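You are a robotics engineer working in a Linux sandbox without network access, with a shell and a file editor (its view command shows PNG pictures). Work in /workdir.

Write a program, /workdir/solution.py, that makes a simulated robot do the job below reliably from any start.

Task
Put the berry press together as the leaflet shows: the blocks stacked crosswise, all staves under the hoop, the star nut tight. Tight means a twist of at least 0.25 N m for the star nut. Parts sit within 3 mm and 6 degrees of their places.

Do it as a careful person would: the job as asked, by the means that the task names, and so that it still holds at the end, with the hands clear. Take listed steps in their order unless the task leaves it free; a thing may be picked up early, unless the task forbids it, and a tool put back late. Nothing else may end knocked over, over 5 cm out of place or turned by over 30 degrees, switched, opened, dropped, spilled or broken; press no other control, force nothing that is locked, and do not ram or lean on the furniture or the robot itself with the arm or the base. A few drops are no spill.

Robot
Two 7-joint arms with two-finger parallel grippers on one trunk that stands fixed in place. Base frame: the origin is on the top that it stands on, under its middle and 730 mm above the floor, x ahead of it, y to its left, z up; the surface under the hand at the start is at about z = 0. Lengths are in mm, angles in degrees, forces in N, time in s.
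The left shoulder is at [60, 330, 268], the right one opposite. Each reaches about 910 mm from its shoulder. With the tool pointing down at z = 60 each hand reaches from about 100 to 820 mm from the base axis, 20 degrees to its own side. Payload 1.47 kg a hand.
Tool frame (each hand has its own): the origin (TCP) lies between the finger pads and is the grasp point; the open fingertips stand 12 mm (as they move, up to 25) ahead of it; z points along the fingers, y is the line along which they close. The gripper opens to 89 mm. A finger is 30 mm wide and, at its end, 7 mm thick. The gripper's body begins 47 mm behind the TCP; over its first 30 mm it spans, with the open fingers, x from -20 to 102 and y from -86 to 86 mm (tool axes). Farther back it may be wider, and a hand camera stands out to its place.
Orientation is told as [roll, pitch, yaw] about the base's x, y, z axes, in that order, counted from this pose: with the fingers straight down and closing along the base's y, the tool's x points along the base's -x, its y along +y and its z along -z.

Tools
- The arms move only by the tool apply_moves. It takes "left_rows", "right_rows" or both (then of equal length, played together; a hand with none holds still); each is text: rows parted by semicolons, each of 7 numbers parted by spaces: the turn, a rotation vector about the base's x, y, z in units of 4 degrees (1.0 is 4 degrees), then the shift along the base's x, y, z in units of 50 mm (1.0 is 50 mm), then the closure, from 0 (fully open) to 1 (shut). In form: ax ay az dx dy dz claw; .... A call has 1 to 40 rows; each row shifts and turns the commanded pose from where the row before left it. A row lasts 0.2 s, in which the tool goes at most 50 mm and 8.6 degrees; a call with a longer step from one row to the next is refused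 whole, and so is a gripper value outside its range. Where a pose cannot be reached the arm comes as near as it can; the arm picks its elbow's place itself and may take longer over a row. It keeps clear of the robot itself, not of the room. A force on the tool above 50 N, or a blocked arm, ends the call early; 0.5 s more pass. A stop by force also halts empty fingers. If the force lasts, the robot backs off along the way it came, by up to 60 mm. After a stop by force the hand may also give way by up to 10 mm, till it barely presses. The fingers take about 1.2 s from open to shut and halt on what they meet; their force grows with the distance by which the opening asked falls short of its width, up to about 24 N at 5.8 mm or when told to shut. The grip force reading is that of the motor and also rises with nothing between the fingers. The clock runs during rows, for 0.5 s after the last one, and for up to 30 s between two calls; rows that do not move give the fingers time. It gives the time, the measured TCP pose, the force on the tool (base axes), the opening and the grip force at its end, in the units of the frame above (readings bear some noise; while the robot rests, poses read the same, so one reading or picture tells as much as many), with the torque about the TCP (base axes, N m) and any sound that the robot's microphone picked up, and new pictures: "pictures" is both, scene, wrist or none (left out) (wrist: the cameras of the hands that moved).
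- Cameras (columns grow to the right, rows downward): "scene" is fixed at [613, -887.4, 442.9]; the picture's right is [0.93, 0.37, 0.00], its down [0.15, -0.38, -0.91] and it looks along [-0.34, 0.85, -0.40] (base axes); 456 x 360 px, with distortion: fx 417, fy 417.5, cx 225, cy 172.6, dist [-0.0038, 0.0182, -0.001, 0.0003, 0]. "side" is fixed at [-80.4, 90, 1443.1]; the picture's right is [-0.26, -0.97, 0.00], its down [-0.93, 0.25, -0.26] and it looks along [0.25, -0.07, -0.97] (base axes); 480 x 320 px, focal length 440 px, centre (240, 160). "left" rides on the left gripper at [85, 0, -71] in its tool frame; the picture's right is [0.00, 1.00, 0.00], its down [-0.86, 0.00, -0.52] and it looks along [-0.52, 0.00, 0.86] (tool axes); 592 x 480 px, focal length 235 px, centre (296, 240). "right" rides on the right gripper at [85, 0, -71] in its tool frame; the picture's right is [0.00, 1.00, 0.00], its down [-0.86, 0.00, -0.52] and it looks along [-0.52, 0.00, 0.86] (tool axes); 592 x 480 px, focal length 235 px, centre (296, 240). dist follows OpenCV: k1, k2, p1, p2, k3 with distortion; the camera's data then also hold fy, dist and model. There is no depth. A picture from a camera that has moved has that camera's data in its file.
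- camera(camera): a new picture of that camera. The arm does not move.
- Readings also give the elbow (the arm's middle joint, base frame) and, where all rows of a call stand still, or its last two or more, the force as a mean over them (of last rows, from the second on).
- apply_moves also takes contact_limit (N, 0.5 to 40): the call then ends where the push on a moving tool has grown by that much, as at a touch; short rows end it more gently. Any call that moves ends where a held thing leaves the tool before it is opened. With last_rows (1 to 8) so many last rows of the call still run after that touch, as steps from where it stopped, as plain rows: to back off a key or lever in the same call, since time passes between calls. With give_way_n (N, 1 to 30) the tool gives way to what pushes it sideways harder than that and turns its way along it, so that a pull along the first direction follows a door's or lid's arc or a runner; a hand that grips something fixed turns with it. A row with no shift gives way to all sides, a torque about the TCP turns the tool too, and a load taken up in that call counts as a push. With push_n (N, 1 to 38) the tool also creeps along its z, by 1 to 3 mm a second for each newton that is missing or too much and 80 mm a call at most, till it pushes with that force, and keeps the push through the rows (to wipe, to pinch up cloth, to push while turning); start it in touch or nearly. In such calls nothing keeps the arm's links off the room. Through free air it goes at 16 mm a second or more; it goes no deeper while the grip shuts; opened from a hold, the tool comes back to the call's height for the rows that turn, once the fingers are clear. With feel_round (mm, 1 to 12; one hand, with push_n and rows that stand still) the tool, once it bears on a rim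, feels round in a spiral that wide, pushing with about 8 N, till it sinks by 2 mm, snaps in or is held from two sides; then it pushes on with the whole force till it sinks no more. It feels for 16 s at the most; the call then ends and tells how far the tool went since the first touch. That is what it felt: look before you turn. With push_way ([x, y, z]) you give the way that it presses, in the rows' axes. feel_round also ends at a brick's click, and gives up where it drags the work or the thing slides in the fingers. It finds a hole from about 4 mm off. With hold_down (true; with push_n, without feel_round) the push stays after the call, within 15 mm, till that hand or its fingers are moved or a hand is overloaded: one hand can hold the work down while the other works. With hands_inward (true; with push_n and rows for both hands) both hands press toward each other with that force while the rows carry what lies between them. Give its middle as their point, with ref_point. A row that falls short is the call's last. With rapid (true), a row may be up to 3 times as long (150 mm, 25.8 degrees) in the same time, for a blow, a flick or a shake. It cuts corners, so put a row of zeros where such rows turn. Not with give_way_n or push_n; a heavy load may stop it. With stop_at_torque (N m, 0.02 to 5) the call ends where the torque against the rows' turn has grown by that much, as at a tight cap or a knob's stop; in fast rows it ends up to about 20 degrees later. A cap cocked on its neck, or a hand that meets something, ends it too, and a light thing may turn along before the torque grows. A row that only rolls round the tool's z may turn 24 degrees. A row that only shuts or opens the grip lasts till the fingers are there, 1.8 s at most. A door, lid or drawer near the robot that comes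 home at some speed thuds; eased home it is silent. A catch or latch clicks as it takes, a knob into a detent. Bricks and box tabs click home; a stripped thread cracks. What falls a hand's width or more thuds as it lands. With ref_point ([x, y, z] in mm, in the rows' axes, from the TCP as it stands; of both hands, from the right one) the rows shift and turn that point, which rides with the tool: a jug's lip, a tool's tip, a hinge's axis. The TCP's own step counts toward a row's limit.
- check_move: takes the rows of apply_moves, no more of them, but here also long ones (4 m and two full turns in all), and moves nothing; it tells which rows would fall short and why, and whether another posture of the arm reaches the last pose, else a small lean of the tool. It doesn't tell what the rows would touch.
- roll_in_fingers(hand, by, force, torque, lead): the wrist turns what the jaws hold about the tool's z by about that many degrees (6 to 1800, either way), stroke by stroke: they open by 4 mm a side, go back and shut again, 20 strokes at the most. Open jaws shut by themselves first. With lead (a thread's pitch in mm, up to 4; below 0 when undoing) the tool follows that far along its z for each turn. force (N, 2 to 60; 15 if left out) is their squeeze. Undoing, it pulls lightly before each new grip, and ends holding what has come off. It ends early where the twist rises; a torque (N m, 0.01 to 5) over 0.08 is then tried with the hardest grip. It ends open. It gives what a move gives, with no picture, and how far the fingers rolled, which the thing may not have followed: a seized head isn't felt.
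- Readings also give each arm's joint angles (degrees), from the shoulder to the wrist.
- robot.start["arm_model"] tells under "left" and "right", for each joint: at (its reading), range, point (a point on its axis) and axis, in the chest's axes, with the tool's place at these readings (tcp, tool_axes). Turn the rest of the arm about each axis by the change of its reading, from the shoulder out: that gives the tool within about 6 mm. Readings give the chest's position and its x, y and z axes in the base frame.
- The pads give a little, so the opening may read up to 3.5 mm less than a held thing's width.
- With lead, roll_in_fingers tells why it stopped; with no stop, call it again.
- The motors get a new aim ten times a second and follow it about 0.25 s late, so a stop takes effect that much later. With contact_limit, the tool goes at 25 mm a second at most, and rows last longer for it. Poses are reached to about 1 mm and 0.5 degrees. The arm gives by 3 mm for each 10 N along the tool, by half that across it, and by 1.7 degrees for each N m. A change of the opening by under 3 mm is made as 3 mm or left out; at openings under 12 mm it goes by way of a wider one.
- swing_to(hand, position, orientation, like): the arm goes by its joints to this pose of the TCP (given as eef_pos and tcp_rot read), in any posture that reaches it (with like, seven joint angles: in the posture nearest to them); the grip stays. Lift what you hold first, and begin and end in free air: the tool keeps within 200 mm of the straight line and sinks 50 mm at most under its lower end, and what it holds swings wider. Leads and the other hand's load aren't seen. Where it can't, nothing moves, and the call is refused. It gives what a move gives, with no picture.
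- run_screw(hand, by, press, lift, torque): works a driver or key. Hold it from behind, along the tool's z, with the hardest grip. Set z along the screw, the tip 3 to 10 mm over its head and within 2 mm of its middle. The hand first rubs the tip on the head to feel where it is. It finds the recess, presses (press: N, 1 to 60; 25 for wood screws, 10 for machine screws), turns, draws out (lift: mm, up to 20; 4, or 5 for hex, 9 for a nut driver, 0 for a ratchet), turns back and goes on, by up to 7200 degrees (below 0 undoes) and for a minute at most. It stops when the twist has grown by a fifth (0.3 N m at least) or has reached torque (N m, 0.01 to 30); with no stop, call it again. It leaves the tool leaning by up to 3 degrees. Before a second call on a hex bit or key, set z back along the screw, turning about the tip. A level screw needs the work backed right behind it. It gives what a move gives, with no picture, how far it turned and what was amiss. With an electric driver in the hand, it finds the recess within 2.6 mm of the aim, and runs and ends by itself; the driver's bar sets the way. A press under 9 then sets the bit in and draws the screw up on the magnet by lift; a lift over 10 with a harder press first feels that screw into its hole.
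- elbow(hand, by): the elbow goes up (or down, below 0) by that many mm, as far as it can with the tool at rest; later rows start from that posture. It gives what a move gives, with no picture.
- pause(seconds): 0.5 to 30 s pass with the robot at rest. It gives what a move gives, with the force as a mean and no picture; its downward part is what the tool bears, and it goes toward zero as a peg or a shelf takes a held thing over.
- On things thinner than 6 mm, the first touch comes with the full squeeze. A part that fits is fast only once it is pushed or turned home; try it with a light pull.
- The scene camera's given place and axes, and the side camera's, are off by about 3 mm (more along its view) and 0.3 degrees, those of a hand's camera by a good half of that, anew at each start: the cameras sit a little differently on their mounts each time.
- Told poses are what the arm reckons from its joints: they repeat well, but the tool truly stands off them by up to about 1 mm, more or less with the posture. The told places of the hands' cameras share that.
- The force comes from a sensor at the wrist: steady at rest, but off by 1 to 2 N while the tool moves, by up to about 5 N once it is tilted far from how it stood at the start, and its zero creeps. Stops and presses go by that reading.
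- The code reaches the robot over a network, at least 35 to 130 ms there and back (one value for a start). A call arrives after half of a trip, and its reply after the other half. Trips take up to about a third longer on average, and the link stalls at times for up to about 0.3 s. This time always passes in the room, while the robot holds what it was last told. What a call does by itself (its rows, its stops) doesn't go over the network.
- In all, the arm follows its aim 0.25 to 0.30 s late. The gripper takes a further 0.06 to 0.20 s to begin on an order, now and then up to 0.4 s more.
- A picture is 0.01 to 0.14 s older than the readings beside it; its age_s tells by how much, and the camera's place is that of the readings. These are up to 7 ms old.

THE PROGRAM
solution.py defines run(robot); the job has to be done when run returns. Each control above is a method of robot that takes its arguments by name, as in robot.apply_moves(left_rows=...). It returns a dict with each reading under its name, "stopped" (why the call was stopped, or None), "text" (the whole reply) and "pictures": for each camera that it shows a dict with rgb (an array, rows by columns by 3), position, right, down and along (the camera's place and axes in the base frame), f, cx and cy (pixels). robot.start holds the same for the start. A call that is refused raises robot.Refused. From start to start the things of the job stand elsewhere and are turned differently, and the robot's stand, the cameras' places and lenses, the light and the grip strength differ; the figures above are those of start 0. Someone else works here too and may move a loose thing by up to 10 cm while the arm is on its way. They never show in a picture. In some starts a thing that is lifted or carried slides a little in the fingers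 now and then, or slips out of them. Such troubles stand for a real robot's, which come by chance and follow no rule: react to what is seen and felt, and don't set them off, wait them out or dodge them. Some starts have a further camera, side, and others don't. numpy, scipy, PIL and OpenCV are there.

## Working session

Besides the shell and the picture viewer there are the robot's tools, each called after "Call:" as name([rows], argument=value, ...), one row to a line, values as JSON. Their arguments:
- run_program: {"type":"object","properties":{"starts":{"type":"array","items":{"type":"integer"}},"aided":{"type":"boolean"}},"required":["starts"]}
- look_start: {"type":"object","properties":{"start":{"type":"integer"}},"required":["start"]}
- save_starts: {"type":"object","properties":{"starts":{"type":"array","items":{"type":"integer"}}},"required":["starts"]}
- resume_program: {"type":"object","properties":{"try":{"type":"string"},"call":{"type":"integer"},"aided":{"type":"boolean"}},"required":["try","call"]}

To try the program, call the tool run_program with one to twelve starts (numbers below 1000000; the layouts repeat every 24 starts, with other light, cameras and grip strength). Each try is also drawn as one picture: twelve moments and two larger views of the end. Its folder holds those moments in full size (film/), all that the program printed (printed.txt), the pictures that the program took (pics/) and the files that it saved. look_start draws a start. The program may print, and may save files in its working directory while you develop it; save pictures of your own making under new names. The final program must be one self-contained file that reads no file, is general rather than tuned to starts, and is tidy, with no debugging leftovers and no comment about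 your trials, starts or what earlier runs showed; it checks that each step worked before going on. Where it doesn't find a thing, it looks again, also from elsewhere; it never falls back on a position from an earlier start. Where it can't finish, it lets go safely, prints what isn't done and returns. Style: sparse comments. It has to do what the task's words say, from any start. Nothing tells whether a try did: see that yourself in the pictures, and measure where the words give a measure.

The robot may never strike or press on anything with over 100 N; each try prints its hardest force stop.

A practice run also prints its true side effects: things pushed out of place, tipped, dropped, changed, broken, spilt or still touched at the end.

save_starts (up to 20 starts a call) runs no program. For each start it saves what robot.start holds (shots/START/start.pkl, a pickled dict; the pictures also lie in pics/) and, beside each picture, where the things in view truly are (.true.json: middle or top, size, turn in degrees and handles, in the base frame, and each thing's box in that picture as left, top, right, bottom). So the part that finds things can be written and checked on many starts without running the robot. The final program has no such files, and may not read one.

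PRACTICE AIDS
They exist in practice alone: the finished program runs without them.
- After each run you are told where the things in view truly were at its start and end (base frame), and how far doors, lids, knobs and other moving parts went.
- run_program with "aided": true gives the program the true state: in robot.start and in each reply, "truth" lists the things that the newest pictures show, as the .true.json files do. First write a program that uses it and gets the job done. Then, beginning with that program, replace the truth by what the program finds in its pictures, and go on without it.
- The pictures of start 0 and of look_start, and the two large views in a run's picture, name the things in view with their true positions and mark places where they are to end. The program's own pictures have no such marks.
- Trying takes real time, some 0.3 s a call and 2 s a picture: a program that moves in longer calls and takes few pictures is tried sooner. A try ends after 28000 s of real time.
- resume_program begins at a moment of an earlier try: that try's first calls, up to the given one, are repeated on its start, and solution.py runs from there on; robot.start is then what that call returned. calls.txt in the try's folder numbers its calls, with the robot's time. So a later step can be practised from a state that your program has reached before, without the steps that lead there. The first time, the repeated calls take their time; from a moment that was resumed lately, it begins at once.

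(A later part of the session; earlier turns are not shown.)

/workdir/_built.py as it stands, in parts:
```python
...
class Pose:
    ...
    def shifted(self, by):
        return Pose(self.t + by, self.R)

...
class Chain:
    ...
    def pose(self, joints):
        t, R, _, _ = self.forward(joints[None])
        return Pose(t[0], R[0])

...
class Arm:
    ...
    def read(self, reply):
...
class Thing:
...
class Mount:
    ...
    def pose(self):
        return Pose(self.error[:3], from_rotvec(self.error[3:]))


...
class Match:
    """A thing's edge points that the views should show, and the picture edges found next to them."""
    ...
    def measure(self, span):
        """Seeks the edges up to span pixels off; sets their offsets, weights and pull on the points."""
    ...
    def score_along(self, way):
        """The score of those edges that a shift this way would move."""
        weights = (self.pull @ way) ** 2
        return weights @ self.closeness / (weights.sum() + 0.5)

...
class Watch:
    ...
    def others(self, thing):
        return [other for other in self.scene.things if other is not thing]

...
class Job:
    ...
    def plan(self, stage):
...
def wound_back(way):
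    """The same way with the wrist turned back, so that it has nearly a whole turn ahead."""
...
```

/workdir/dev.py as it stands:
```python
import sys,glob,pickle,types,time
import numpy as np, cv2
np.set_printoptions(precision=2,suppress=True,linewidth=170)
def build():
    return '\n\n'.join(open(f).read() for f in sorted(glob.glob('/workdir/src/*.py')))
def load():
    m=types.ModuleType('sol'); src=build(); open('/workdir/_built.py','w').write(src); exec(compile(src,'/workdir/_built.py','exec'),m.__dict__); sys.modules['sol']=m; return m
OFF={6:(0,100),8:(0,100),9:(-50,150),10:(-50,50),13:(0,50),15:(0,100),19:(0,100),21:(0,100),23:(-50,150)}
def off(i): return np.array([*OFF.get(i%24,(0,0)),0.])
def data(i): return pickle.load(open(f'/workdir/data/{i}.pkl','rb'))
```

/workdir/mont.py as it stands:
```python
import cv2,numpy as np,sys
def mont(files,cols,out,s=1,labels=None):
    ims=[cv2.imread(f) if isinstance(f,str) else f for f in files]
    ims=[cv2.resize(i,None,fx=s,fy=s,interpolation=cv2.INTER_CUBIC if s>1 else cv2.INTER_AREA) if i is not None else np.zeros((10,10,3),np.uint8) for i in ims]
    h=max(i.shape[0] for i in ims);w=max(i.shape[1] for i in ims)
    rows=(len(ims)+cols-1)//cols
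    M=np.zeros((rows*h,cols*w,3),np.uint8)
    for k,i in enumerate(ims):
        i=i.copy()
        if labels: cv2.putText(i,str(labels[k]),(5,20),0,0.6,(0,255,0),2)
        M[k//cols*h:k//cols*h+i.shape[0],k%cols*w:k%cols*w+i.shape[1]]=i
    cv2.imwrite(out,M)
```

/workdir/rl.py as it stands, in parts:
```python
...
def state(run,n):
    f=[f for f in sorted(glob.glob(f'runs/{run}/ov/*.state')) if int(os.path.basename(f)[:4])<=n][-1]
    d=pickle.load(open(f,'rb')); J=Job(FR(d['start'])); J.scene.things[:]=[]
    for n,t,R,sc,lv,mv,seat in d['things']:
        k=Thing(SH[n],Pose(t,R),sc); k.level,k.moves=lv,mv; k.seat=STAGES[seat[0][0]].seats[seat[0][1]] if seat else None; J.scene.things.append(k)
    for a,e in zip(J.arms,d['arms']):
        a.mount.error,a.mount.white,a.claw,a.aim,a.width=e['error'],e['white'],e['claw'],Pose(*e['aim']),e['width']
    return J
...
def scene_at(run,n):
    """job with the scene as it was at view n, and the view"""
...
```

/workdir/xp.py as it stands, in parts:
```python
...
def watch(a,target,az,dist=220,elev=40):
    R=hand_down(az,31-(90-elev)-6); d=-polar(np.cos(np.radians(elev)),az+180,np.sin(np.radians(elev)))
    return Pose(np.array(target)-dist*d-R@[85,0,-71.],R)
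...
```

```bash
cd /workdir; ./lg 025_start1 0 9999 | grep -v " load \|refine" | cut -c1-190; ./lg 025_start1 565 9999 all | cut -c1-190
```

```text
 385     0  230 PLAN staves 0.1s stave (464.0 -182.0 57.9) y118.7 t0.0 sc0.71L right final to (287.7 -36.6 91.2) gap 17.5 11.6 cost 0.7 0.0 0.6 w 12 op 34 24 tilt 0 0
 405   713  281   LOWER  calls 6 height -2.9 side (-0.8 -1.1)
 408   716  292   CHECK stave (287.8 -37.0 85.8) y-125.2 t0.1 sc0.39L seated (0.6 0.9) ERR(-0.2 -0.0 -0.2) true y-126.0 t0 
 408   716  292 PLAN staves 0.1s stave (470.0 -234.5 57.9) y-90.5 t180.0 sc0.67L right final to (319.7 -135.0 91.2) gap 30.0 5.9 cost 0.6 0.0 1.0 w 12 op 34 24 tilt 0 0
 426   750  341   LOWER  calls 4 height 0.3 side (1.3 -0.4)
 429   754  346   CHECK stave (319.8 -135.3 86.1) y160.8 t0.2 sc0.43L seated (0.3 1.0) ERR(-0.2 -0.3 0.1) true y162.0 t0 
 429   754  346 PLAN staves 0.2s stave (569.2 165.3 15.2) y171.4 t90.0 sc0.79L right ASIDE to (365.2 165.1 58.0) gap 12.5 17.0 cost 3.2 2.0 9.4 w 12 op 34 24 tilt 29 60
 449   789  383   LOWER  calls 1 height -7.8 side (0.0 0.0)
 452   792  391   CHECK stave (367.8 161.4 58.0) y120.0 t0.0 sc0.59L aside  ERR(2.8 -4.6 0.0) true y121.0 t180 
 452   792  392 PLAN staves 0.1s stave (367.8 161.4 58.0) y120.0 t0.0 sc0.59L left final to (275.5 -74.2 91.2) gap 30.0 6.1 cost 0.5 0.0 1.0 w 12 op 34 24 tilt 0 0
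 469   826  428   LOWER  calls 1 height 0.1 side (0.0 0.0)
 472   829  433   CHECK stave (277.0 -75.5 86.1) y89.0 t0.1 sc0.49L seated (1.3 1.0) ERR(1.0 -0.5 0.1) true y90.0 t180 
 472   829  433 PLAN staves 0.2s stave (556.6 112.0 9.4) y113.9 t94.2 sc0.79 left ASIDE to (365.1 115.1 58.0) gap 10.6 30.0 cost 3.6 4.0 9.0 w 31 op 53 43 tilt 25 60
 488   861  468   LOWER  calls 1 height -1.3 side (0.0 0.0)
 491   865  476   CHECK stave (366.0 116.4 57.9) y0.7 t0.0 sc0.65L aside  ERR(1.0 0.4 -0.1) true y-180.0 t180 
 491   865  476 PLAN staves 0.1s stave (366.0 116.4 57.9) y0.7 t0.0 sc0.65L right final to (320.2 -13.8 91.2) gap 30.0 6.8 cost 0.9 0.0 0.7 w 12 op 34 24 tilt 0 0
 508   897  512   LOWER  calls 1 height -0.2 side (0.0 0.0)
 511   900  523   CHECK stave (321.1 -13.5 85.7) y-162.1 t0.1 sc0.45L seated (1.5 0.3) ERR(0.1 0.5 -0.3) true y-162.0 t180 
 511   900  523 PLAN staves 0.2s stave (572.4 -476.5 5.9) y87.4 t90.0 sc0.82L right ASIDE to (225.0 -294.8 57.9) gap 30.0 30.0 cost 5.6 4.0 11.1 w 31 op 53 43 tilt 30 60
 529   937  562   LOWER  calls 2 height 0.6 side (0.0 0.0)
 532   940  572   CHECK stave (225.2 -294.5 57.9) y30.2 t0.0 sc0.52L aside   
 532   940  572 PLAN staves 0.1s stave (225.2 -294.5 57.9) y30.2 t0.0 sc0.52L left final to (403.6 -74.2 91.2) gap 16.2 5.2 cost 1.5 0.0 1.9 w 12 op 34 24 tilt 0 0
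 549   978  615   LOWER  calls 1 height 0.3 side (0.0 0.0)
 552   982  622   CHECK stave (404.2 -75.4 85.8) y90.4 t0.1 sc0.50L seated (0.5 0.6)  
 552   982  622 PLAN hoop 0.4s hoop (344.8 -399.5 17.2) y-0.0 t0.0 sc0.92L right final to (339.9 -74.9 126.2) gap 30.0 2.8 cost 0.6 0.0 9.5 w 23 op 45 35 tilt 0 0
 568  1010  658   LOWER  calls 1 height -0.4 side (0.0 0.0)
 571  1014  663   CHECK hoop (341.4 -74.4 129.8) y-84.1 t0.1 sc0.75L seated (1.8 0.1)  
 571  1014  663 PLAN star nut 0.3s star nut (302.7 -212.7 31.8) y19.9 t0.0 sc0.42L left final to (339.7 -74.3 132.1) gap 8.9 30.0 cost 2.5 0.0 0.6 w 44 op 66 56 tilt 0 0
 587  1046  703   LOWER  calls 1 height 11.0 side (0.0 0.0)
 600  1238 1195 END undone [] robot time 959
 565  1004  647       . apply r (406.0 -68.3 170.8) (-0.1 -0.1 96.0) F (0.1 0.9 -2.6) op 21.8 j7 121 
 566  1004  648    load hoop (339.6 -74.6 152.7) y-83.8 t0.1 sc0.66L in hand (-0.3 0.4 -0.2) (0.0 -0.0 -0.0) 
 566  1004  648    press moved (-0.3 0.3 0.0) 0.04 (339.5 -74.0 7.8 0.1 0.1 -0.1)
 567  1006  649       . apply r (406.3 -68.4 170.3) (-0.2 -0.6 95.4) F (0.1 0.8 -2.8) op 21.8 j7 121 
 568  1010  658       . apply r (407.0 -68.5 147.8) (-0.2 -0.6 95.5) F (0.4 0.8 -2.0) op 21.8 j7 121 stopped in row 20 (right hand): TOUCH
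 568  1010  658   LOWER  calls 1 height -0.4 side (0.0 0.0)
 569  1012  661       . apply r (406.1 -68.4 147.7) (-0.2 -0.6 95.5) F (0.2 0.7 -0.3) op 34.4 j7 121 
 570  1014  662       . apply r (406.5 -68.1 198.4) (-0.3 -0.6 95.5) F (0.4 0.9 -0.1) op 34.4 j7 121 
 571  1014  663    refine hoop (341.4 -74.4 129.8) y-84.1 t0.1 sc0.75L moved (0.8 -0.4 -0.3) 0.1  True
 571  1014  663    press moved (0.2 -0.3 0.0) 0.07 (339.7 -74.3 7.9 0.1 0.1 0.0)
 571  1014  663   CHECK hoop (341.4 -74.4 129.8) y-84.1 t0.1 sc0.75L seated (1.8 0.1)  
 571  1014  663 PLAN star nut 0.3s star nut (302.7 -212.7 31.8) y19.9 t0.0 sc0.42L left final to (339.7 -74.3 132.1) gap 8.9 30.0 cost 2.5 0.0 0.6 w 44 op 66 56 tilt 0 0
 572  1016  665       . swing r (269.4 -470.9 350.4) (0.1 -0.2 80.2) F (-0.2 0.7 -0.2) op 34.4 j7 66 
 573  1020  667       . swing l (302.9 -212.6 223.8) (0.1 0.1 79.9) F (-0.5 -0.1 1.4) op 24.1 j7 -34 
 576  1026  671       . apply l (303.2 -212.9 113.9) (0.1 0.1 79.9) F (-0.2 -0.2 1.3) op 65.5 j7 -34 
 577  1026  672    refine star nut (303.4 -213.0 31.8) y80.0 t0.0 sc0.31L moved (0.7 -0.3 0.0) 0.1  
 578  1030  674       . apply l (303.7 -213.1 64.2) (0.0 0.1 79.9) F (-0.3 -0.1 1.4) op 65.5 j7 -34 
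 579  1032  681       . apply l (303.5 -213.2 64.2) (0.0 0.1 79.9) F (-0.4 -0.1 1.5) op 43.3 j7 -34 
 580  1035  686       . apply l (303.5 -212.8 223.9) (0.1 0.1 79.9) F (-0.4 -0.5 -0.1) op 43.3 j7 -34 
 581  1040  691       . swing l (339.6 -74.6 237.5) (0.0 0.0 -89.6) F (-0.4 -0.4 0.1) op 43.3 j7 -176 
 583  1040  692    load star nut (339.9 -74.6 205.0) y-89.5 t0.1 sc0.27L in hand (0.3 0.3 0.1) (0.0 -0.0 -0.0) 
 583  1040  692    press moved (0.6 -0.5 0.0) 0.11 (340.3 -74.8 8.0 -0.0 0.1 -0.1)
 584  1042  695       . apply l (340.3 -74.6 195.7) (0.0 0.0 -90.0) F (-0.4 0.0 0.3) op 43.3 j7 -174 
 585  1042  695    load star nut (340.8 -74.7 163.3) y-89.9 t0.1 sc0.28L in hand (-0.1 0.2 -0.1) (0.0 0.0 0.0) 
 585  1042  695    press moved (0.1 -0.2 0.0) 0.06 (340.4 -74.9 8.2 0.0 0.0 -0.2)
 586  1043  696       . apply l (339.7 -75.9 195.4) (0.0 0.0 -90.0) F (-0.3 0.0 0.4) op 43.3 j7 -174 
 587  1046  703       . apply l (339.9 -74.7 184.7) (0.0 0.1 -90.0) F (0.0 0.1 1.4) op 43.3 j7 -174 stopped in row 10 (left hand): TOUCH
 587  1046  703   LOWER  calls 1 height 11.0 side (0.0 0.0)
 588  1047  709       . apply l (339.9 -74.7 184.8) (0.4 0.6 -99.2) F (-1.5 2.5 3.2) op 43.3 j7 -176 
 589  1048  713       . apply l (339.9 -74.7 184.8) (0.3 0.6 -99.3) F (-1.4 3.0 3.5) op 43.3 j7 -175 
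 590  1049  717       . apply l (339.9 -74.7 184.8) (0.3 0.6 -99.3) F (-1.1 2.8 3.5) op 43.3 j7 -175 
 591  1050  721       . apply l (339.9 -74.7 184.8) (0.3 0.6 -99.3) F (-1.2 2.9 3.3) op 43.3 j7 -175 
 592  1050  725       . apply l (340.0 -74.7 184.8) (0.3 0.6 -99.4) F (-1.3 3.0 3.4) op 43.3 j7 -175 
 593  1051  730       . apply l (340.0 -74.7 184.8) (0.3 0.5 -99.4) F (-1.2 3.0 3.4) op 43.3 j7 -175 
 594  1052  734       . apply l (340.0 -74.7 184.8) (0.3 0.5 -99.4) F (-1.1 3.0 3.5) op 43.3 j7 -175 
 595  1054  741       . apply l (340.0 -74.7 184.8) (0.3 0.5 -99.4) F (-0.8 -0.2 0.2) op 43.3 j7 -175 stopped in row 5 (left hand): TOUCH
 596  1119  906       . roll_ l (339.9 -75.6 182.0) (0.1 0.1 -79.5) F (-0.2 0.0 1.0) op 64.4 j7 -170 
 597  1185 1065       . roll_ l (339.8 -74.3 179.1) (-0.2 0.2 -69.6) F (-0.3 0.2 1.2) op 64.4 j7 -176 
 598  1233 1192       . roll_ l (339.9 -75.2 177.8) (-0.1 -0.8 117.1) F (-0.3 0.3 0.9) op 64.8 j7 -1 the twist at the wrist rose to the torque asked for
 599  1235 1193       . apply l (339.5 -75.0 227.5) (-0.2 -0.8 117.1) F (-0.3 0.3 1.1) op 64.8 j7 -4 
 600  1238 1195       . swing l (271.0 469.4 349.4) (-0.2 0.0 -79.9) F (-0.3 0.3 1.2) op 64.8 j7 66 
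 600  1238 1195 END undone [] robot time 959
```

View /workdir/runs/025_start1/film.png

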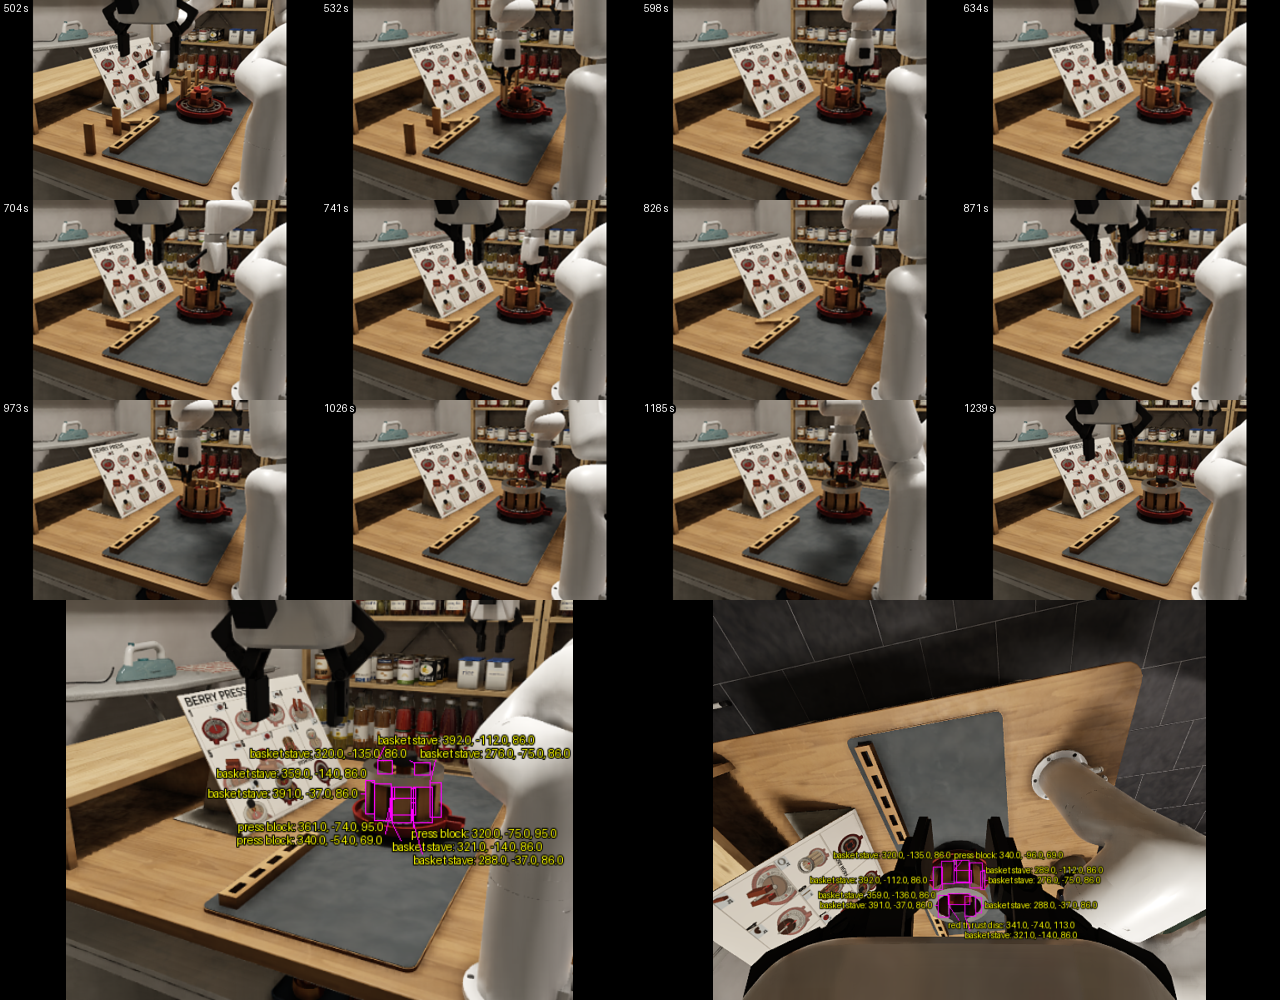

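```bash
cd /workdir; ./lg 025_start1 430 452 all | cut -c1-190; cat > /tmp/a.py <<'E'
import sys; sys.path.insert(0,'/workdir')
from rl import *
J=state('025_start1',571); m=J.plan(STAGES[-1]); print(m.put.joints); w=wound_back(m.put); print(w.joints, m.arm.chain.pose(w.joints).gap(w.top), m.arm.chain.limits)
E
python /tmp/a.py; python -c "
from mont import mont
import cv2,glob
r='runs/025_start1/ov/'
mont([cv2.imread(f) for f in sorted(glob.glob(r+'04[34]*_load.jpg'))],2,'v/a.png',0.6)
"
```

```text
 430   756  348       . swing r (530.7 164.7 201.6) (-0.1 29.8 -179.3) F (0.5 0.4 -0.6) op 24.1 j7 69 
 433   762  351       . apply r (531.0 164.8 83.2) (-0.1 29.8 -179.3) F (0.8 0.3 -0.6) op 34.0 j7 78 
 434   762  352    refine stave (569.0 165.4 15.2) y170.9 t90.0 sc0.67L moved (-0.2 0.1 0.0) 0.1 ERR(-0.0 0.4 -0.8) true y-179.0 t90 
 435   765  354       . apply r (531.0 164.8 33.6) (-0.1 29.9 -179.4) F (0.5 0.2 -0.6) op 34.0 j7 82 
 436   767  355       . apply r (530.9 164.7 33.5) (-0.1 29.8 -179.3) F (0.5 0.4 -0.4) op 11.8 j7 82 
 437   770  360       . apply r (530.4 165.0 201.7) (-0.1 29.8 -179.4) F (0.7 0.3 -0.7) op 11.8 j7 69 
 438   772  362       . swing r (435.6 118.4 172.8) (-7.3 -14.4 149.6) F (0.0 0.6 -0.6) op 11.8 j7 66 
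 439   774  365       . swing r (374.2 149.6 256.9) (0.3 -60.3 119.9) F (-0.1 0.8 -0.7) op 11.8 j7 63 
 441   774  366    load stave (365.0 165.3 218.0) y120.3 t0.1 sc0.38L in hand (0.8 -0.0 0.3) (0.0 0.0 -0.1) ERR(0.0 -0.7 -1.0) true y120.0 t180
 442   781  372       . apply r (374.3 149.6 109.0) (0.3 -60.1 119.5) F (-0.2 0.9 -1.0) op 11.8 j7 45 
 443   781  373    load stave (365.3 165.3 57.3) y119.9 t0.1 sc0.37L in hand (11.0 -0.1 6.4) (-0.0 -0.0 -0.1) ERR(0.3 -0.7 -13.7) true y120.0 t180
 444   782  375       . apply r (373.9 149.2 121.8) (0.2 -60.1 119.5) F (-0.3 0.9 -0.7) op 11.8 j7 47 
 445   782  375    load stave (365.2 164.8 57.6) y119.9 t0.1 sc0.31L in hand (11.0 -0.1 6.0) (-0.0 0.0 -0.0) 
 446   784  377       . apply r (374.5 149.3 134.0) (0.1 -60.6 120.0) F (-0.3 0.8 -1.0) op 11.8 j7 48 
 447   784  377    load stave (365.3 165.3 58.5) y120.2 t0.4 sc0.24L in hand (10.0 0.1 5.6) (0.0 -0.0 0.1) 
 448   785  379       . apply r (374.0 149.6 146.5) (0.2 -60.1 119.5) F (-0.4 0.7 -0.8) op 11.8 j7 50 
 449   789  383       . apply r (374.3 149.6 125.9) (0.3 -60.1 119.4) F (-0.2 0.7 -0.6) op 11.8 j7 47 
 449   789  383   LOWER  calls 1 height -7.8 side (0.0 0.0)
 450   790  385       . apply r (374.3 149.6 125.9) (0.3 -60.1 119.4) F (-0.3 1.0 -0.3) op 24.1 j7 47 
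 451   792  391       . apply r (374.0 149.5 175.5) (0.3 -60.1 119.4) F (-0.3 0.8 -0.4) op 24.1 j7 53 
 452   792  391    refine stave (367.8 161.4 58.0) y120.0 t0.0 sc0.59L moved (2.4 -3.6 0.0) 0.0 ERR(2.8 -4.6 0.0) true y121.0 t180 True
 452   792  391   CHECK stave (367.8 161.4 58.0) y120.0 t0.0 sc0.59L aside  ERR(2.8 -4.6 0.0) true y121.0 t180 
 452   792  392 PLAN staves 0.1s stave (367.8 161.4 58.0) y120.0 t0.0 sc0.59L left final to (275.5 -74.2 91.2) gap 30.0 6.1 cost 0.5 0.0 1.0 w 12 op 34 24 tilt 0 0
[ 55.32   3.83   0.   110.85  -0.    65.32  -4.68]
[  55.32    3.83    0.    110.85   -0.     65.32 -155.  ] (np.float64(0.052321528172695767), np.float64(59.356028031842165)) [[-175.  175.]
 [-116.  118.]
 [-175.  175.]
 [  -3.  181.]
 [-175.  175.]
 [ -95.  178.]
 [-175.  175.]]
```

View /workdir/v/a.png

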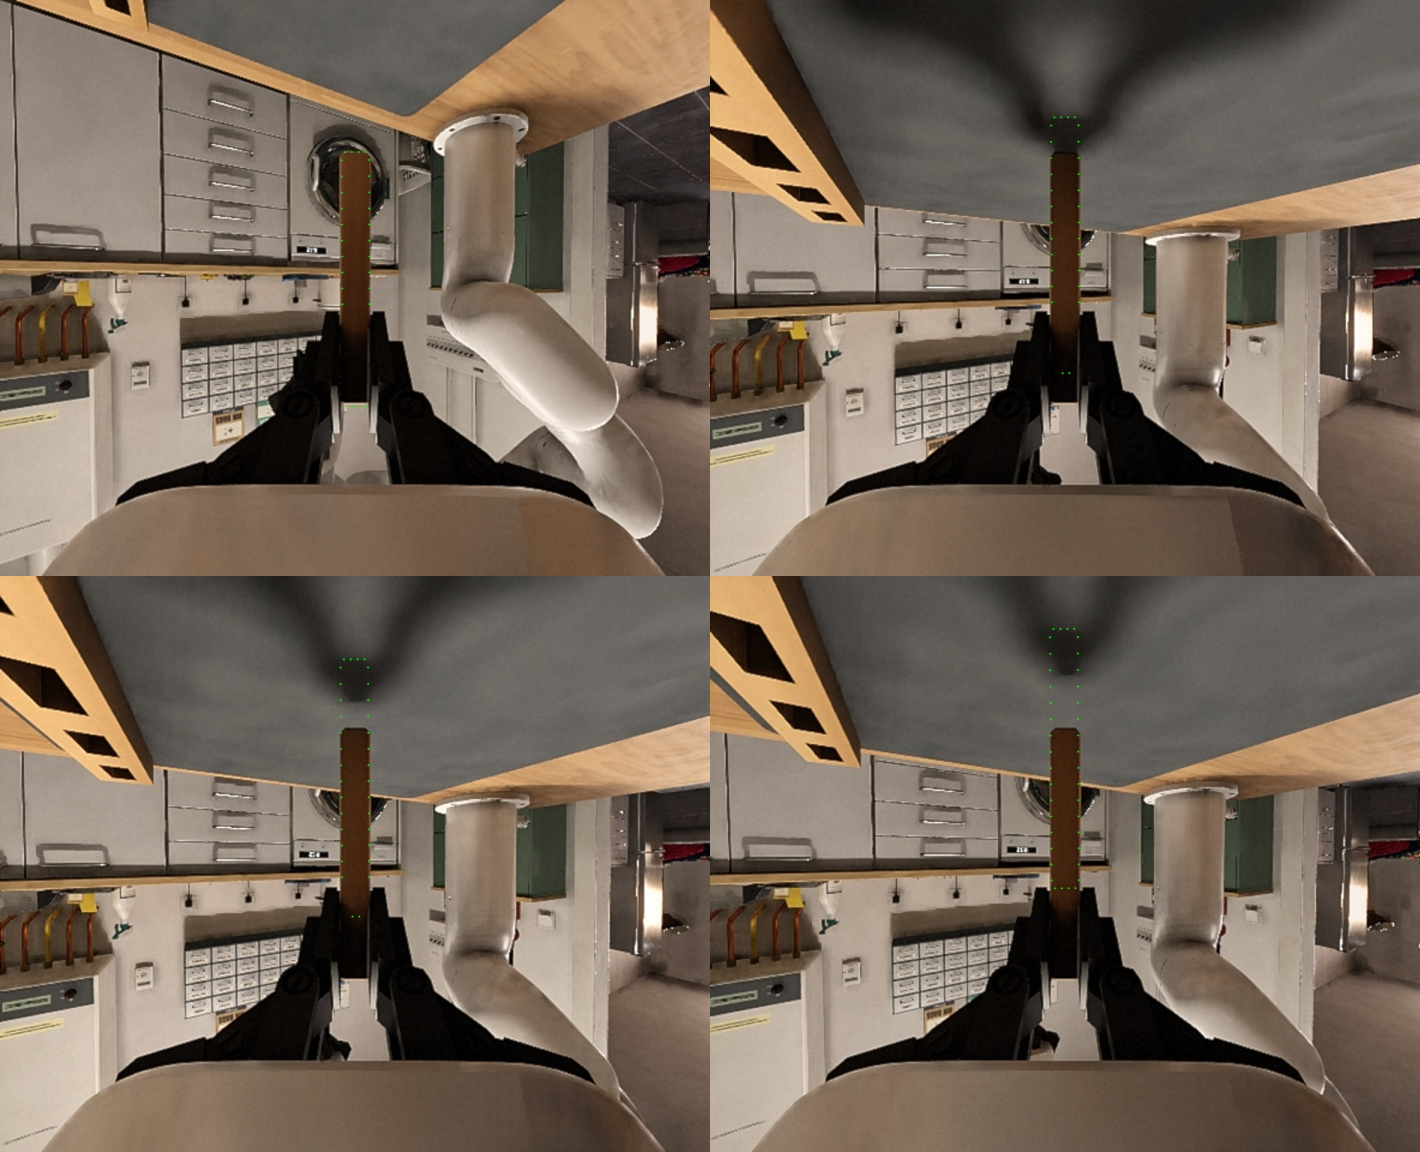

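```bash
cd /workdir; cat > ed.py <<'E'
def sub(f,a,b,c=1):
    f='/workdir/'+f; s=open(f).read(); assert s.count(a)>=1,(f,a); open(f,'w').write(s.replace(a,b,c))
def between(f,a,b,new):
    f='/workdir/'+f; s=open(f).read(); i=s.index(a); j=s.index(b,i) if b else len(s); open(f,'w').write(s[:i]+new+s[j:])
A,B,C,D,E,F,G,H,I,J=['src/'+n+'.py' for n in 'a_base b_arm c_shapes d_vision e_search f_plan g_scene h_pilot i_watch j_job'.split()]
E
cat > /tmp/a.py <<'E'
import sys; sys.path.insert(0,'/workdir')
from rl import *
for run,n in (('024_start1',378),('024_start1',396),('025_start1',443),('025_start1',441)):
    J,arm,v=scene_at(run,n); t=arm.load; start=t.pose; others=J.watch.others(t)
    m=fit(Thing(t.shape,start),[v],others,HELD,(6,5,4,3,2,2),v.tool.R); print(run,n,'firm %.2f %.2f'%(m.score_along(-EZ),m.score))
    print('   ',[ '%.0f:%.2f'%(d,Match(Thing(t.shape,start.shifted(-d*EZ)),[v],others).measure(2).score_along(-EZ)) for d in np.arange(-2,16,1.0)])
E
python /tmp/a.py
```

```text
024_start1 378 firm 0.19 0.38
    ['-2:0.18', '-1:0.14', '0:0.05', '1:0.20', '2:0.15', '3:0.07', '4:0.36', '5:0.60', '6:0.15', '7:0.07', '8:0.13', '9:0.15', '10:0.07', '11:0.09', '12:0.08', '13:0.09', '14:0.07', '15:0.06']
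024_start1 396 firm 0.21 0.41
    ['-2:0.14', '-1:0.16', '0:0.20', '1:0.13', '2:0.19', '3:0.82', '4:0.19', '5:0.07', '6:0.06', '7:0.05', '8:0.06', '9:0.06', '10:0.06', '11:0.07', '12:0.04', '13:0.05', '14:0.05', '15:0.05']
025_start1 443 firm 0.24 0.38
    ['-2:0.08', '-1:0.25', '0:0.44', '1:0.50', '2:0.07', '3:0.05', '4:0.04', '5:0.04', '6:0.07', '7:0.06', '8:0.08', '9:0.06', '10:0.09', '11:0.07', '12:0.17', '13:0.44', '14:0.14', '15:0.26']
025_start1 441 firm 0.35 0.39
    ['-2:0.06', '-1:0.13', '0:0.14', '1:0.26', '2:0.59', '3:0.23', '4:0.18', '5:0.32', '6:0.17', '7:0.19', '8:0.14', '9:0.17', '10:0.07', '11:0.36', '12:0.35', '13:0.23', '14:0.27', '15:0.19']
```

```bash
cd /workdir && wc -l src/*.py harness.py ed.py dev.py && cat src/a_base.py src/b_arm.py
```

```text
   109 src/a_base.py
   188 src/b_arm.py
   194 src/c_shapes.py
   293 src/d_vision.py
   246 src/e_search.py
   388 src/f_plan.py
    99 src/g_scene.py
    69 src/h_pilot.py
   242 src/i_watch.py
   241 src/j_job.py
   132 harness.py
     5 ed.py
    10 dev.py
  2216 total
"""Assembles the berry press as its leaflet shows, guided by the hand cameras and the wrist force."""
import collections
import contextlib
import functools
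import itertools

import cv2
import numpy as np
from scipy.spatial import cKDTree
from scipy.spatial.transform import Rotation

HANDS = ('left', 'right')
EX, EY, EZ = np.eye(3)
DOWN = np.diag([-1.0, 1.0, -1.0])


class Trouble(Exception):
    """A step did not work out."""


class Lost(Trouble):
    """Things are not where, or as, they were thought to be."""

    def __init__(self, things):
        super().__init__('could not make out or take hold of: ' + (', '.join(thing.shape.name for thing in things) or 'a part'))
        self.things = things


# ---------------------------------------------------------------- geometry

def vec(*values):
    return np.array(values, float)


def norm(v):
    return np.linalg.norm(v, axis=-1)


def unit(v):
    return v / (norm(v)[..., None] + 1e-12)


def turn(axis, degrees):
    return Rotation.from_rotvec(unit(np.asarray(axis, float)) * np.radians(degrees)).as_matrix()


def rotvec(R):
    return Rotation.from_matrix(R).as_rotvec(degrees=True)


def from_rotvec(degrees):
    return Rotation.from_rotvec(degrees, degrees=True).as_matrix()


def angle(a, b):
    return np.degrees(np.arccos(np.clip(unit(a) @ unit(b), -1, 1)))


def heading(v):
    return np.degrees(np.arctan2(v[1], v[0]))


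def polar(radius, degrees, z=0.0):
    a = np.radians(degrees)
    return np.stack(np.broadcast_arrays(radius * np.cos(a), radius * np.sin(a), z), -1)


class Pose:
    def __init__(self, t=(0, 0, 0), R=np.eye(3)):
        self.t = np.array(t, float)
        self.R = np.array(R, float)

    def __call__(self, points):
        return np.asarray(points, float) @ self.R.T + self.t

    def __matmul__(self, other):
        return Pose(self(other.t), self.R @ other.R)

    def local(self, points):
        return (np.asarray(points, float) - self.t) @ self.R

    def inv(self):
        return Pose(-self.t @ self.R, self.R.T)

    def shifted(self, by):
        return Pose(self.t + by, self.R)

    def turned(self, R, about):
        return Pose(about + R @ (self.t - about), R @ self.R)

    def toward(self, other, share):
        step = from_rotvec(rotvec(other.R @ self.R.T) * share)
        return Pose(self.t + (other.t - self.t) * share, step @ self.R)

    def gap(self, other):
        return norm(other.t - self.t), norm(rotvec(other.R @ self.R.T))


def flat(x, y, z, yaw=0.0):
    return Pose((x, y, z), turn(EZ, yaw))


def hand_down(yaw, pitch=0.0):
    return turn(EZ, yaw) @ turn(EY, pitch) @ DOWN


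def box_distance(points, half):
    d = np.abs(points) - half
    return norm(np.maximum(d, 0)) + np.minimum(d.max(-1), 0)
# ---------------------------------------------------------------- arms

FULL_OPENING = 89.0
LINK_RADIUS, SELF_GAP = 55.0, 45.0
SPHERE = np.concatenate([polar(np.cos(a), np.arange(0, 360, 24), np.sin(a)) for a in np.linspace(-1.2, 1.2, 7)])
CAMERA = vec(85, 0, -71)


def reach(opening):
    """How far the fingertips stand ahead of the TCP."""
    return np.sqrt(55.0 ** 2 - (opening / 2 - 9) ** 2) - 30


def hand_at(tip, R, opening):
    return Pose(tip - R[:, 2] * reach(opening), R)


class Chain:
    """Kinematics of one arm, for many postures at once."""

    def __init__(self, start, name):
        model = start['arm_model'][name]
        chest = Pose(start['chest position'], np.transpose(start['chest axes']))
        self.home = vec(*model['at'])
        self.limits = np.array(model['range'], float)
        self.points = chest(model['point'])
        self.axes = unit(np.array(model['axis'], float) @ chest.R.T)
        self.skew = np.cross(np.eye(3), self.axes[:, None, :])
        self.tool = Pose(chest(model['tcp']), Rotation.from_matrix(chest.R @ np.transpose(model['tool_axes'])).as_matrix())

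    def forward(self, joints):
        a = np.radians(joints - self.home)[..., None, None]
        turns = np.eye(3) + np.sin(a) * self.skew + (1 - np.cos(a)) * (self.skew @ self.skew)
        R, t = np.tile(np.eye(3), (len(joints), 1, 1)), np.zeros((len(joints), 3))
        points, axes = np.empty((2, len(joints), 7, 3))
        for i in range(7):
            points[:, i], axes[:, i] = R @ self.points[i] + t, R @ self.axes[i]
            R = R @ turns[:, i]
            t = points[:, i] - R @ self.points[i]
        return R @ self.tool.t + t, R @ self.tool.R, points, axes

    def pose(self, joints):
        t, R, _, _ = self.forward(joints[None])
        return Pose(t[0], R[0])

    def solve(self, poses, seed=None):
        """Elbow-up postures for these tool poses, and whether each is reached."""
        goal_t, goal_R = np.array([p.t for p in poses]), np.array([p.R for p in poses])
        if seed is None:
            joints = np.tile(vec(0, -10, 0, 115, 0, 70, 0), (len(poses), 1))
            for i, wanted in ((0, goal_t - 200 * goal_R[:, :, 2] - self.points[0]), (6, goal_R[:, :, 0] + 0.5 * goal_R[:, :, 2])):
                t, R, _, axes = self.forward(joints)
                now = R[:, :, 0] if i else t - self.points[0]
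                joints[:, i] += np.sign(axes[:, i, 2]) * (heading(wanted.T) - heading(now.T))
                joints[:, i] = (joints[:, i] + 180) % 360 - 180
        else:
            joints = np.broadcast_to(seed, (len(poses), 7)).astype(float)
        for step in range(40):
            t, R, points, axes = self.forward(joints)
            error = np.c_[(goal_t - t) / 300, np.radians(rotvec(goal_R @ R.transpose(0, 2, 1)))]
            J = np.concatenate([np.cross(axes, t[:, None] - points) / 300, axes], 2)
            J[:, 6] *= (np.abs(joints[:, 6:]) < 170) | (joints[:, 6:] * np.sum(J[:, 6] * error, 1, keepdims=True) < 0)
            inverse = J @ np.linalg.inv(J.transpose(0, 2, 1) @ J + 3e-4 * np.eye(6))
            change = np.degrees(inverse @ error[..., None])
            if seed is None and step < 25:
                wish = -joints * vec(0, 0, 0.5, 0, 0.1, 0, 0)
                change += (np.eye(7) - inverse @ J.transpose(0, 2, 1)) @ wish[..., None]
            size = np.abs(change).max(1)
            joints += change[..., 0] * np.minimum(1, 20 / (size + 1e-9))
            joints = np.clip(joints, self.limits[:, 0] + 4, self.limits[:, 1] - 4)
            if size.max() < 0.02:
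                break
        return joints, norm(error) < 0.004


def links(points):
    """Middles of the balls that fill an arm, from the shoulder out."""
    joints = points[:, [1, 2, 3, 5, 6]]
    return np.concatenate([np.linspace(joints[:, k], joints[:, k + 1], n, axis=1) for k, n in enumerate((8, 2, 9, 3))], 1)


class Arm:
    def __init__(self, robot, name):
        self.robot, self.name = robot, name
        self.side = 1 if name == 'left' else -1
        self.chain, self.mount = Chain(robot.start, name), Mount()
        self.claw, self.width = 0.0, 0.0
        self.load = self.hold = self.taken = None
        self.shunned = []
        self.home = Pose((270, 470 * self.side, 350), hand_down(-80 * self.side))
        self.home_joints = self.chain.solve([self.home])[0][0]
        balls = links(self.chain.forward(self.home_joints[None])[2])[0]
        balls = np.r_[balls, balls[:1] - np.outer((40, 80, 120), EZ)]
        self.home_skin = np.r_[(balls[:, None] + (LINK_RADIUS + SELF_GAP) * SPHERE).reshape(-1, 3),
                               self.home(hand_corners(FULL_OPENING).reshape(-1, 3))]
        self.read(robot.start)
        self.aim = self.pose

    def read(self, reply):
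        def value(key):
            return np.array(reply[f'{self.name}_{key}'], float)

        self.pose = Pose(value('eef_pos'), Rotation.from_euler('xyz', value('tcp_rot'), degrees=True).as_matrix() @ DOWN)
        self.joints, self.opening = value('joint angles'), float(value('opening'))
        self.force, self.stopped = value('wrist_force'), reply.get('stopped')
        if self.load:
            self.load.pose = self.pose @ self.hold
        return reply

    @property
    def carried(self):
        return self.hold(self.load.shape.skin) if self.load else np.empty((0, 3))

    @property
    def empty(self):
        return self.opening < self.width - 5

    @contextlib.contextmanager
    def trying(self, hand):
        """A hand pose that leads to trouble is not planned again."""
        try:
            yield
        except Trouble:
            if not (self.load and self.empty):
                self.shunned.append(hand)
            raise

    def rows(self, poses):
        steps = [np.r_[rotvec(b.R @ a.R.T) / 4, (b.t - a.t) / 50, self.claw] for a, b in zip(poses, poses[1:])]
        return {f'{self.name}_rows': ';'.join(' '.join(f'{v:.5f}' for v in step) for step in steps)}

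    def move(self, *path, pace=30.0, rest=0, **options):
        """Goes straight through these poses, at so many mm a row; true if nothing stopped the arm."""
        poses = [self.aim]
        for goal, step in zip(path, np.broadcast_to(pace, len(path))):
            start = poses[-1]
            distance, degrees = start.gap(goal)
            count = int(max(1, np.ceil(distance / step), np.ceil(degrees / min(8, 1 + step / 4))))
            poses += [start.toward(goal, (k + 1) / count) for k in range(count)]
        poses += poses[-1:] * rest
        for first in range(0, len(poses) - 1, 40):
            part = poses[first:first + 41]
            self.read(self.robot.apply_moves(**self.rows(part), **options))
            self.aim = self.pose if 'push_n' in options else part[-1]
            if self.stopped:
                passed = [a.toward(b, share) for a, b in zip(part, part[1:]) for share in np.linspace(0, 1, 11)]
                self.aim = min(passed, key=lambda pose: sum(pose.gap(self.pose)))
                return False
        return True

    def shift(self, by, **options):
        return self.move(self.aim.shifted(by), **options)

    def go(self, *path, **options):
        """A move through free air that has to arrive."""
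        if not self.move(*path, **options) or max(self.pose.gap(path[-1])) > 3:
            raise Trouble(f'the {self.name} hand did not get through')

    def corrected(self, pose):
        """The aim that brings the measured pose there."""
        return Pose(self.aim.t + pose.t - self.pose.t, pose.R @ self.pose.R.T @ self.aim.R)

    def reaches(self, *path):
        return 'every row is in reach' in self.robot.check_move(**self.rows([self.aim, *path]))['text']

    def set_opening(self, opening):
        """The fingers go there with the next move."""
        self.claw = float(np.clip(1 - opening / FULL_OPENING, 0, 1))

    def grip(self, opening):
        self.set_opening(opening)
        self.move(rest=1)

    def swing(self, pose, joints):
        angles = Rotation.from_matrix(pose.R @ DOWN).as_euler('xyz', degrees=True)
        try:
            self.read(self.robot.swing_to(hand=self.name, position=pose.t.tolist(), orientation=angles.tolist(), like=joints.tolist()))
        except self.robot.Refused:
            return False
        self.aim = pose
        if self.stopped or max(self.pose.gap(pose)) > 4:
            self.aim = self.pose
            raise Trouble(f'the {self.name} arm was stopped on its way')
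        return True

    def look(self):
        picture = self.robot.camera(camera=self.name)['pictures'][self.name]
        return View(picture, self.mount, self.pose, self.opening)
```

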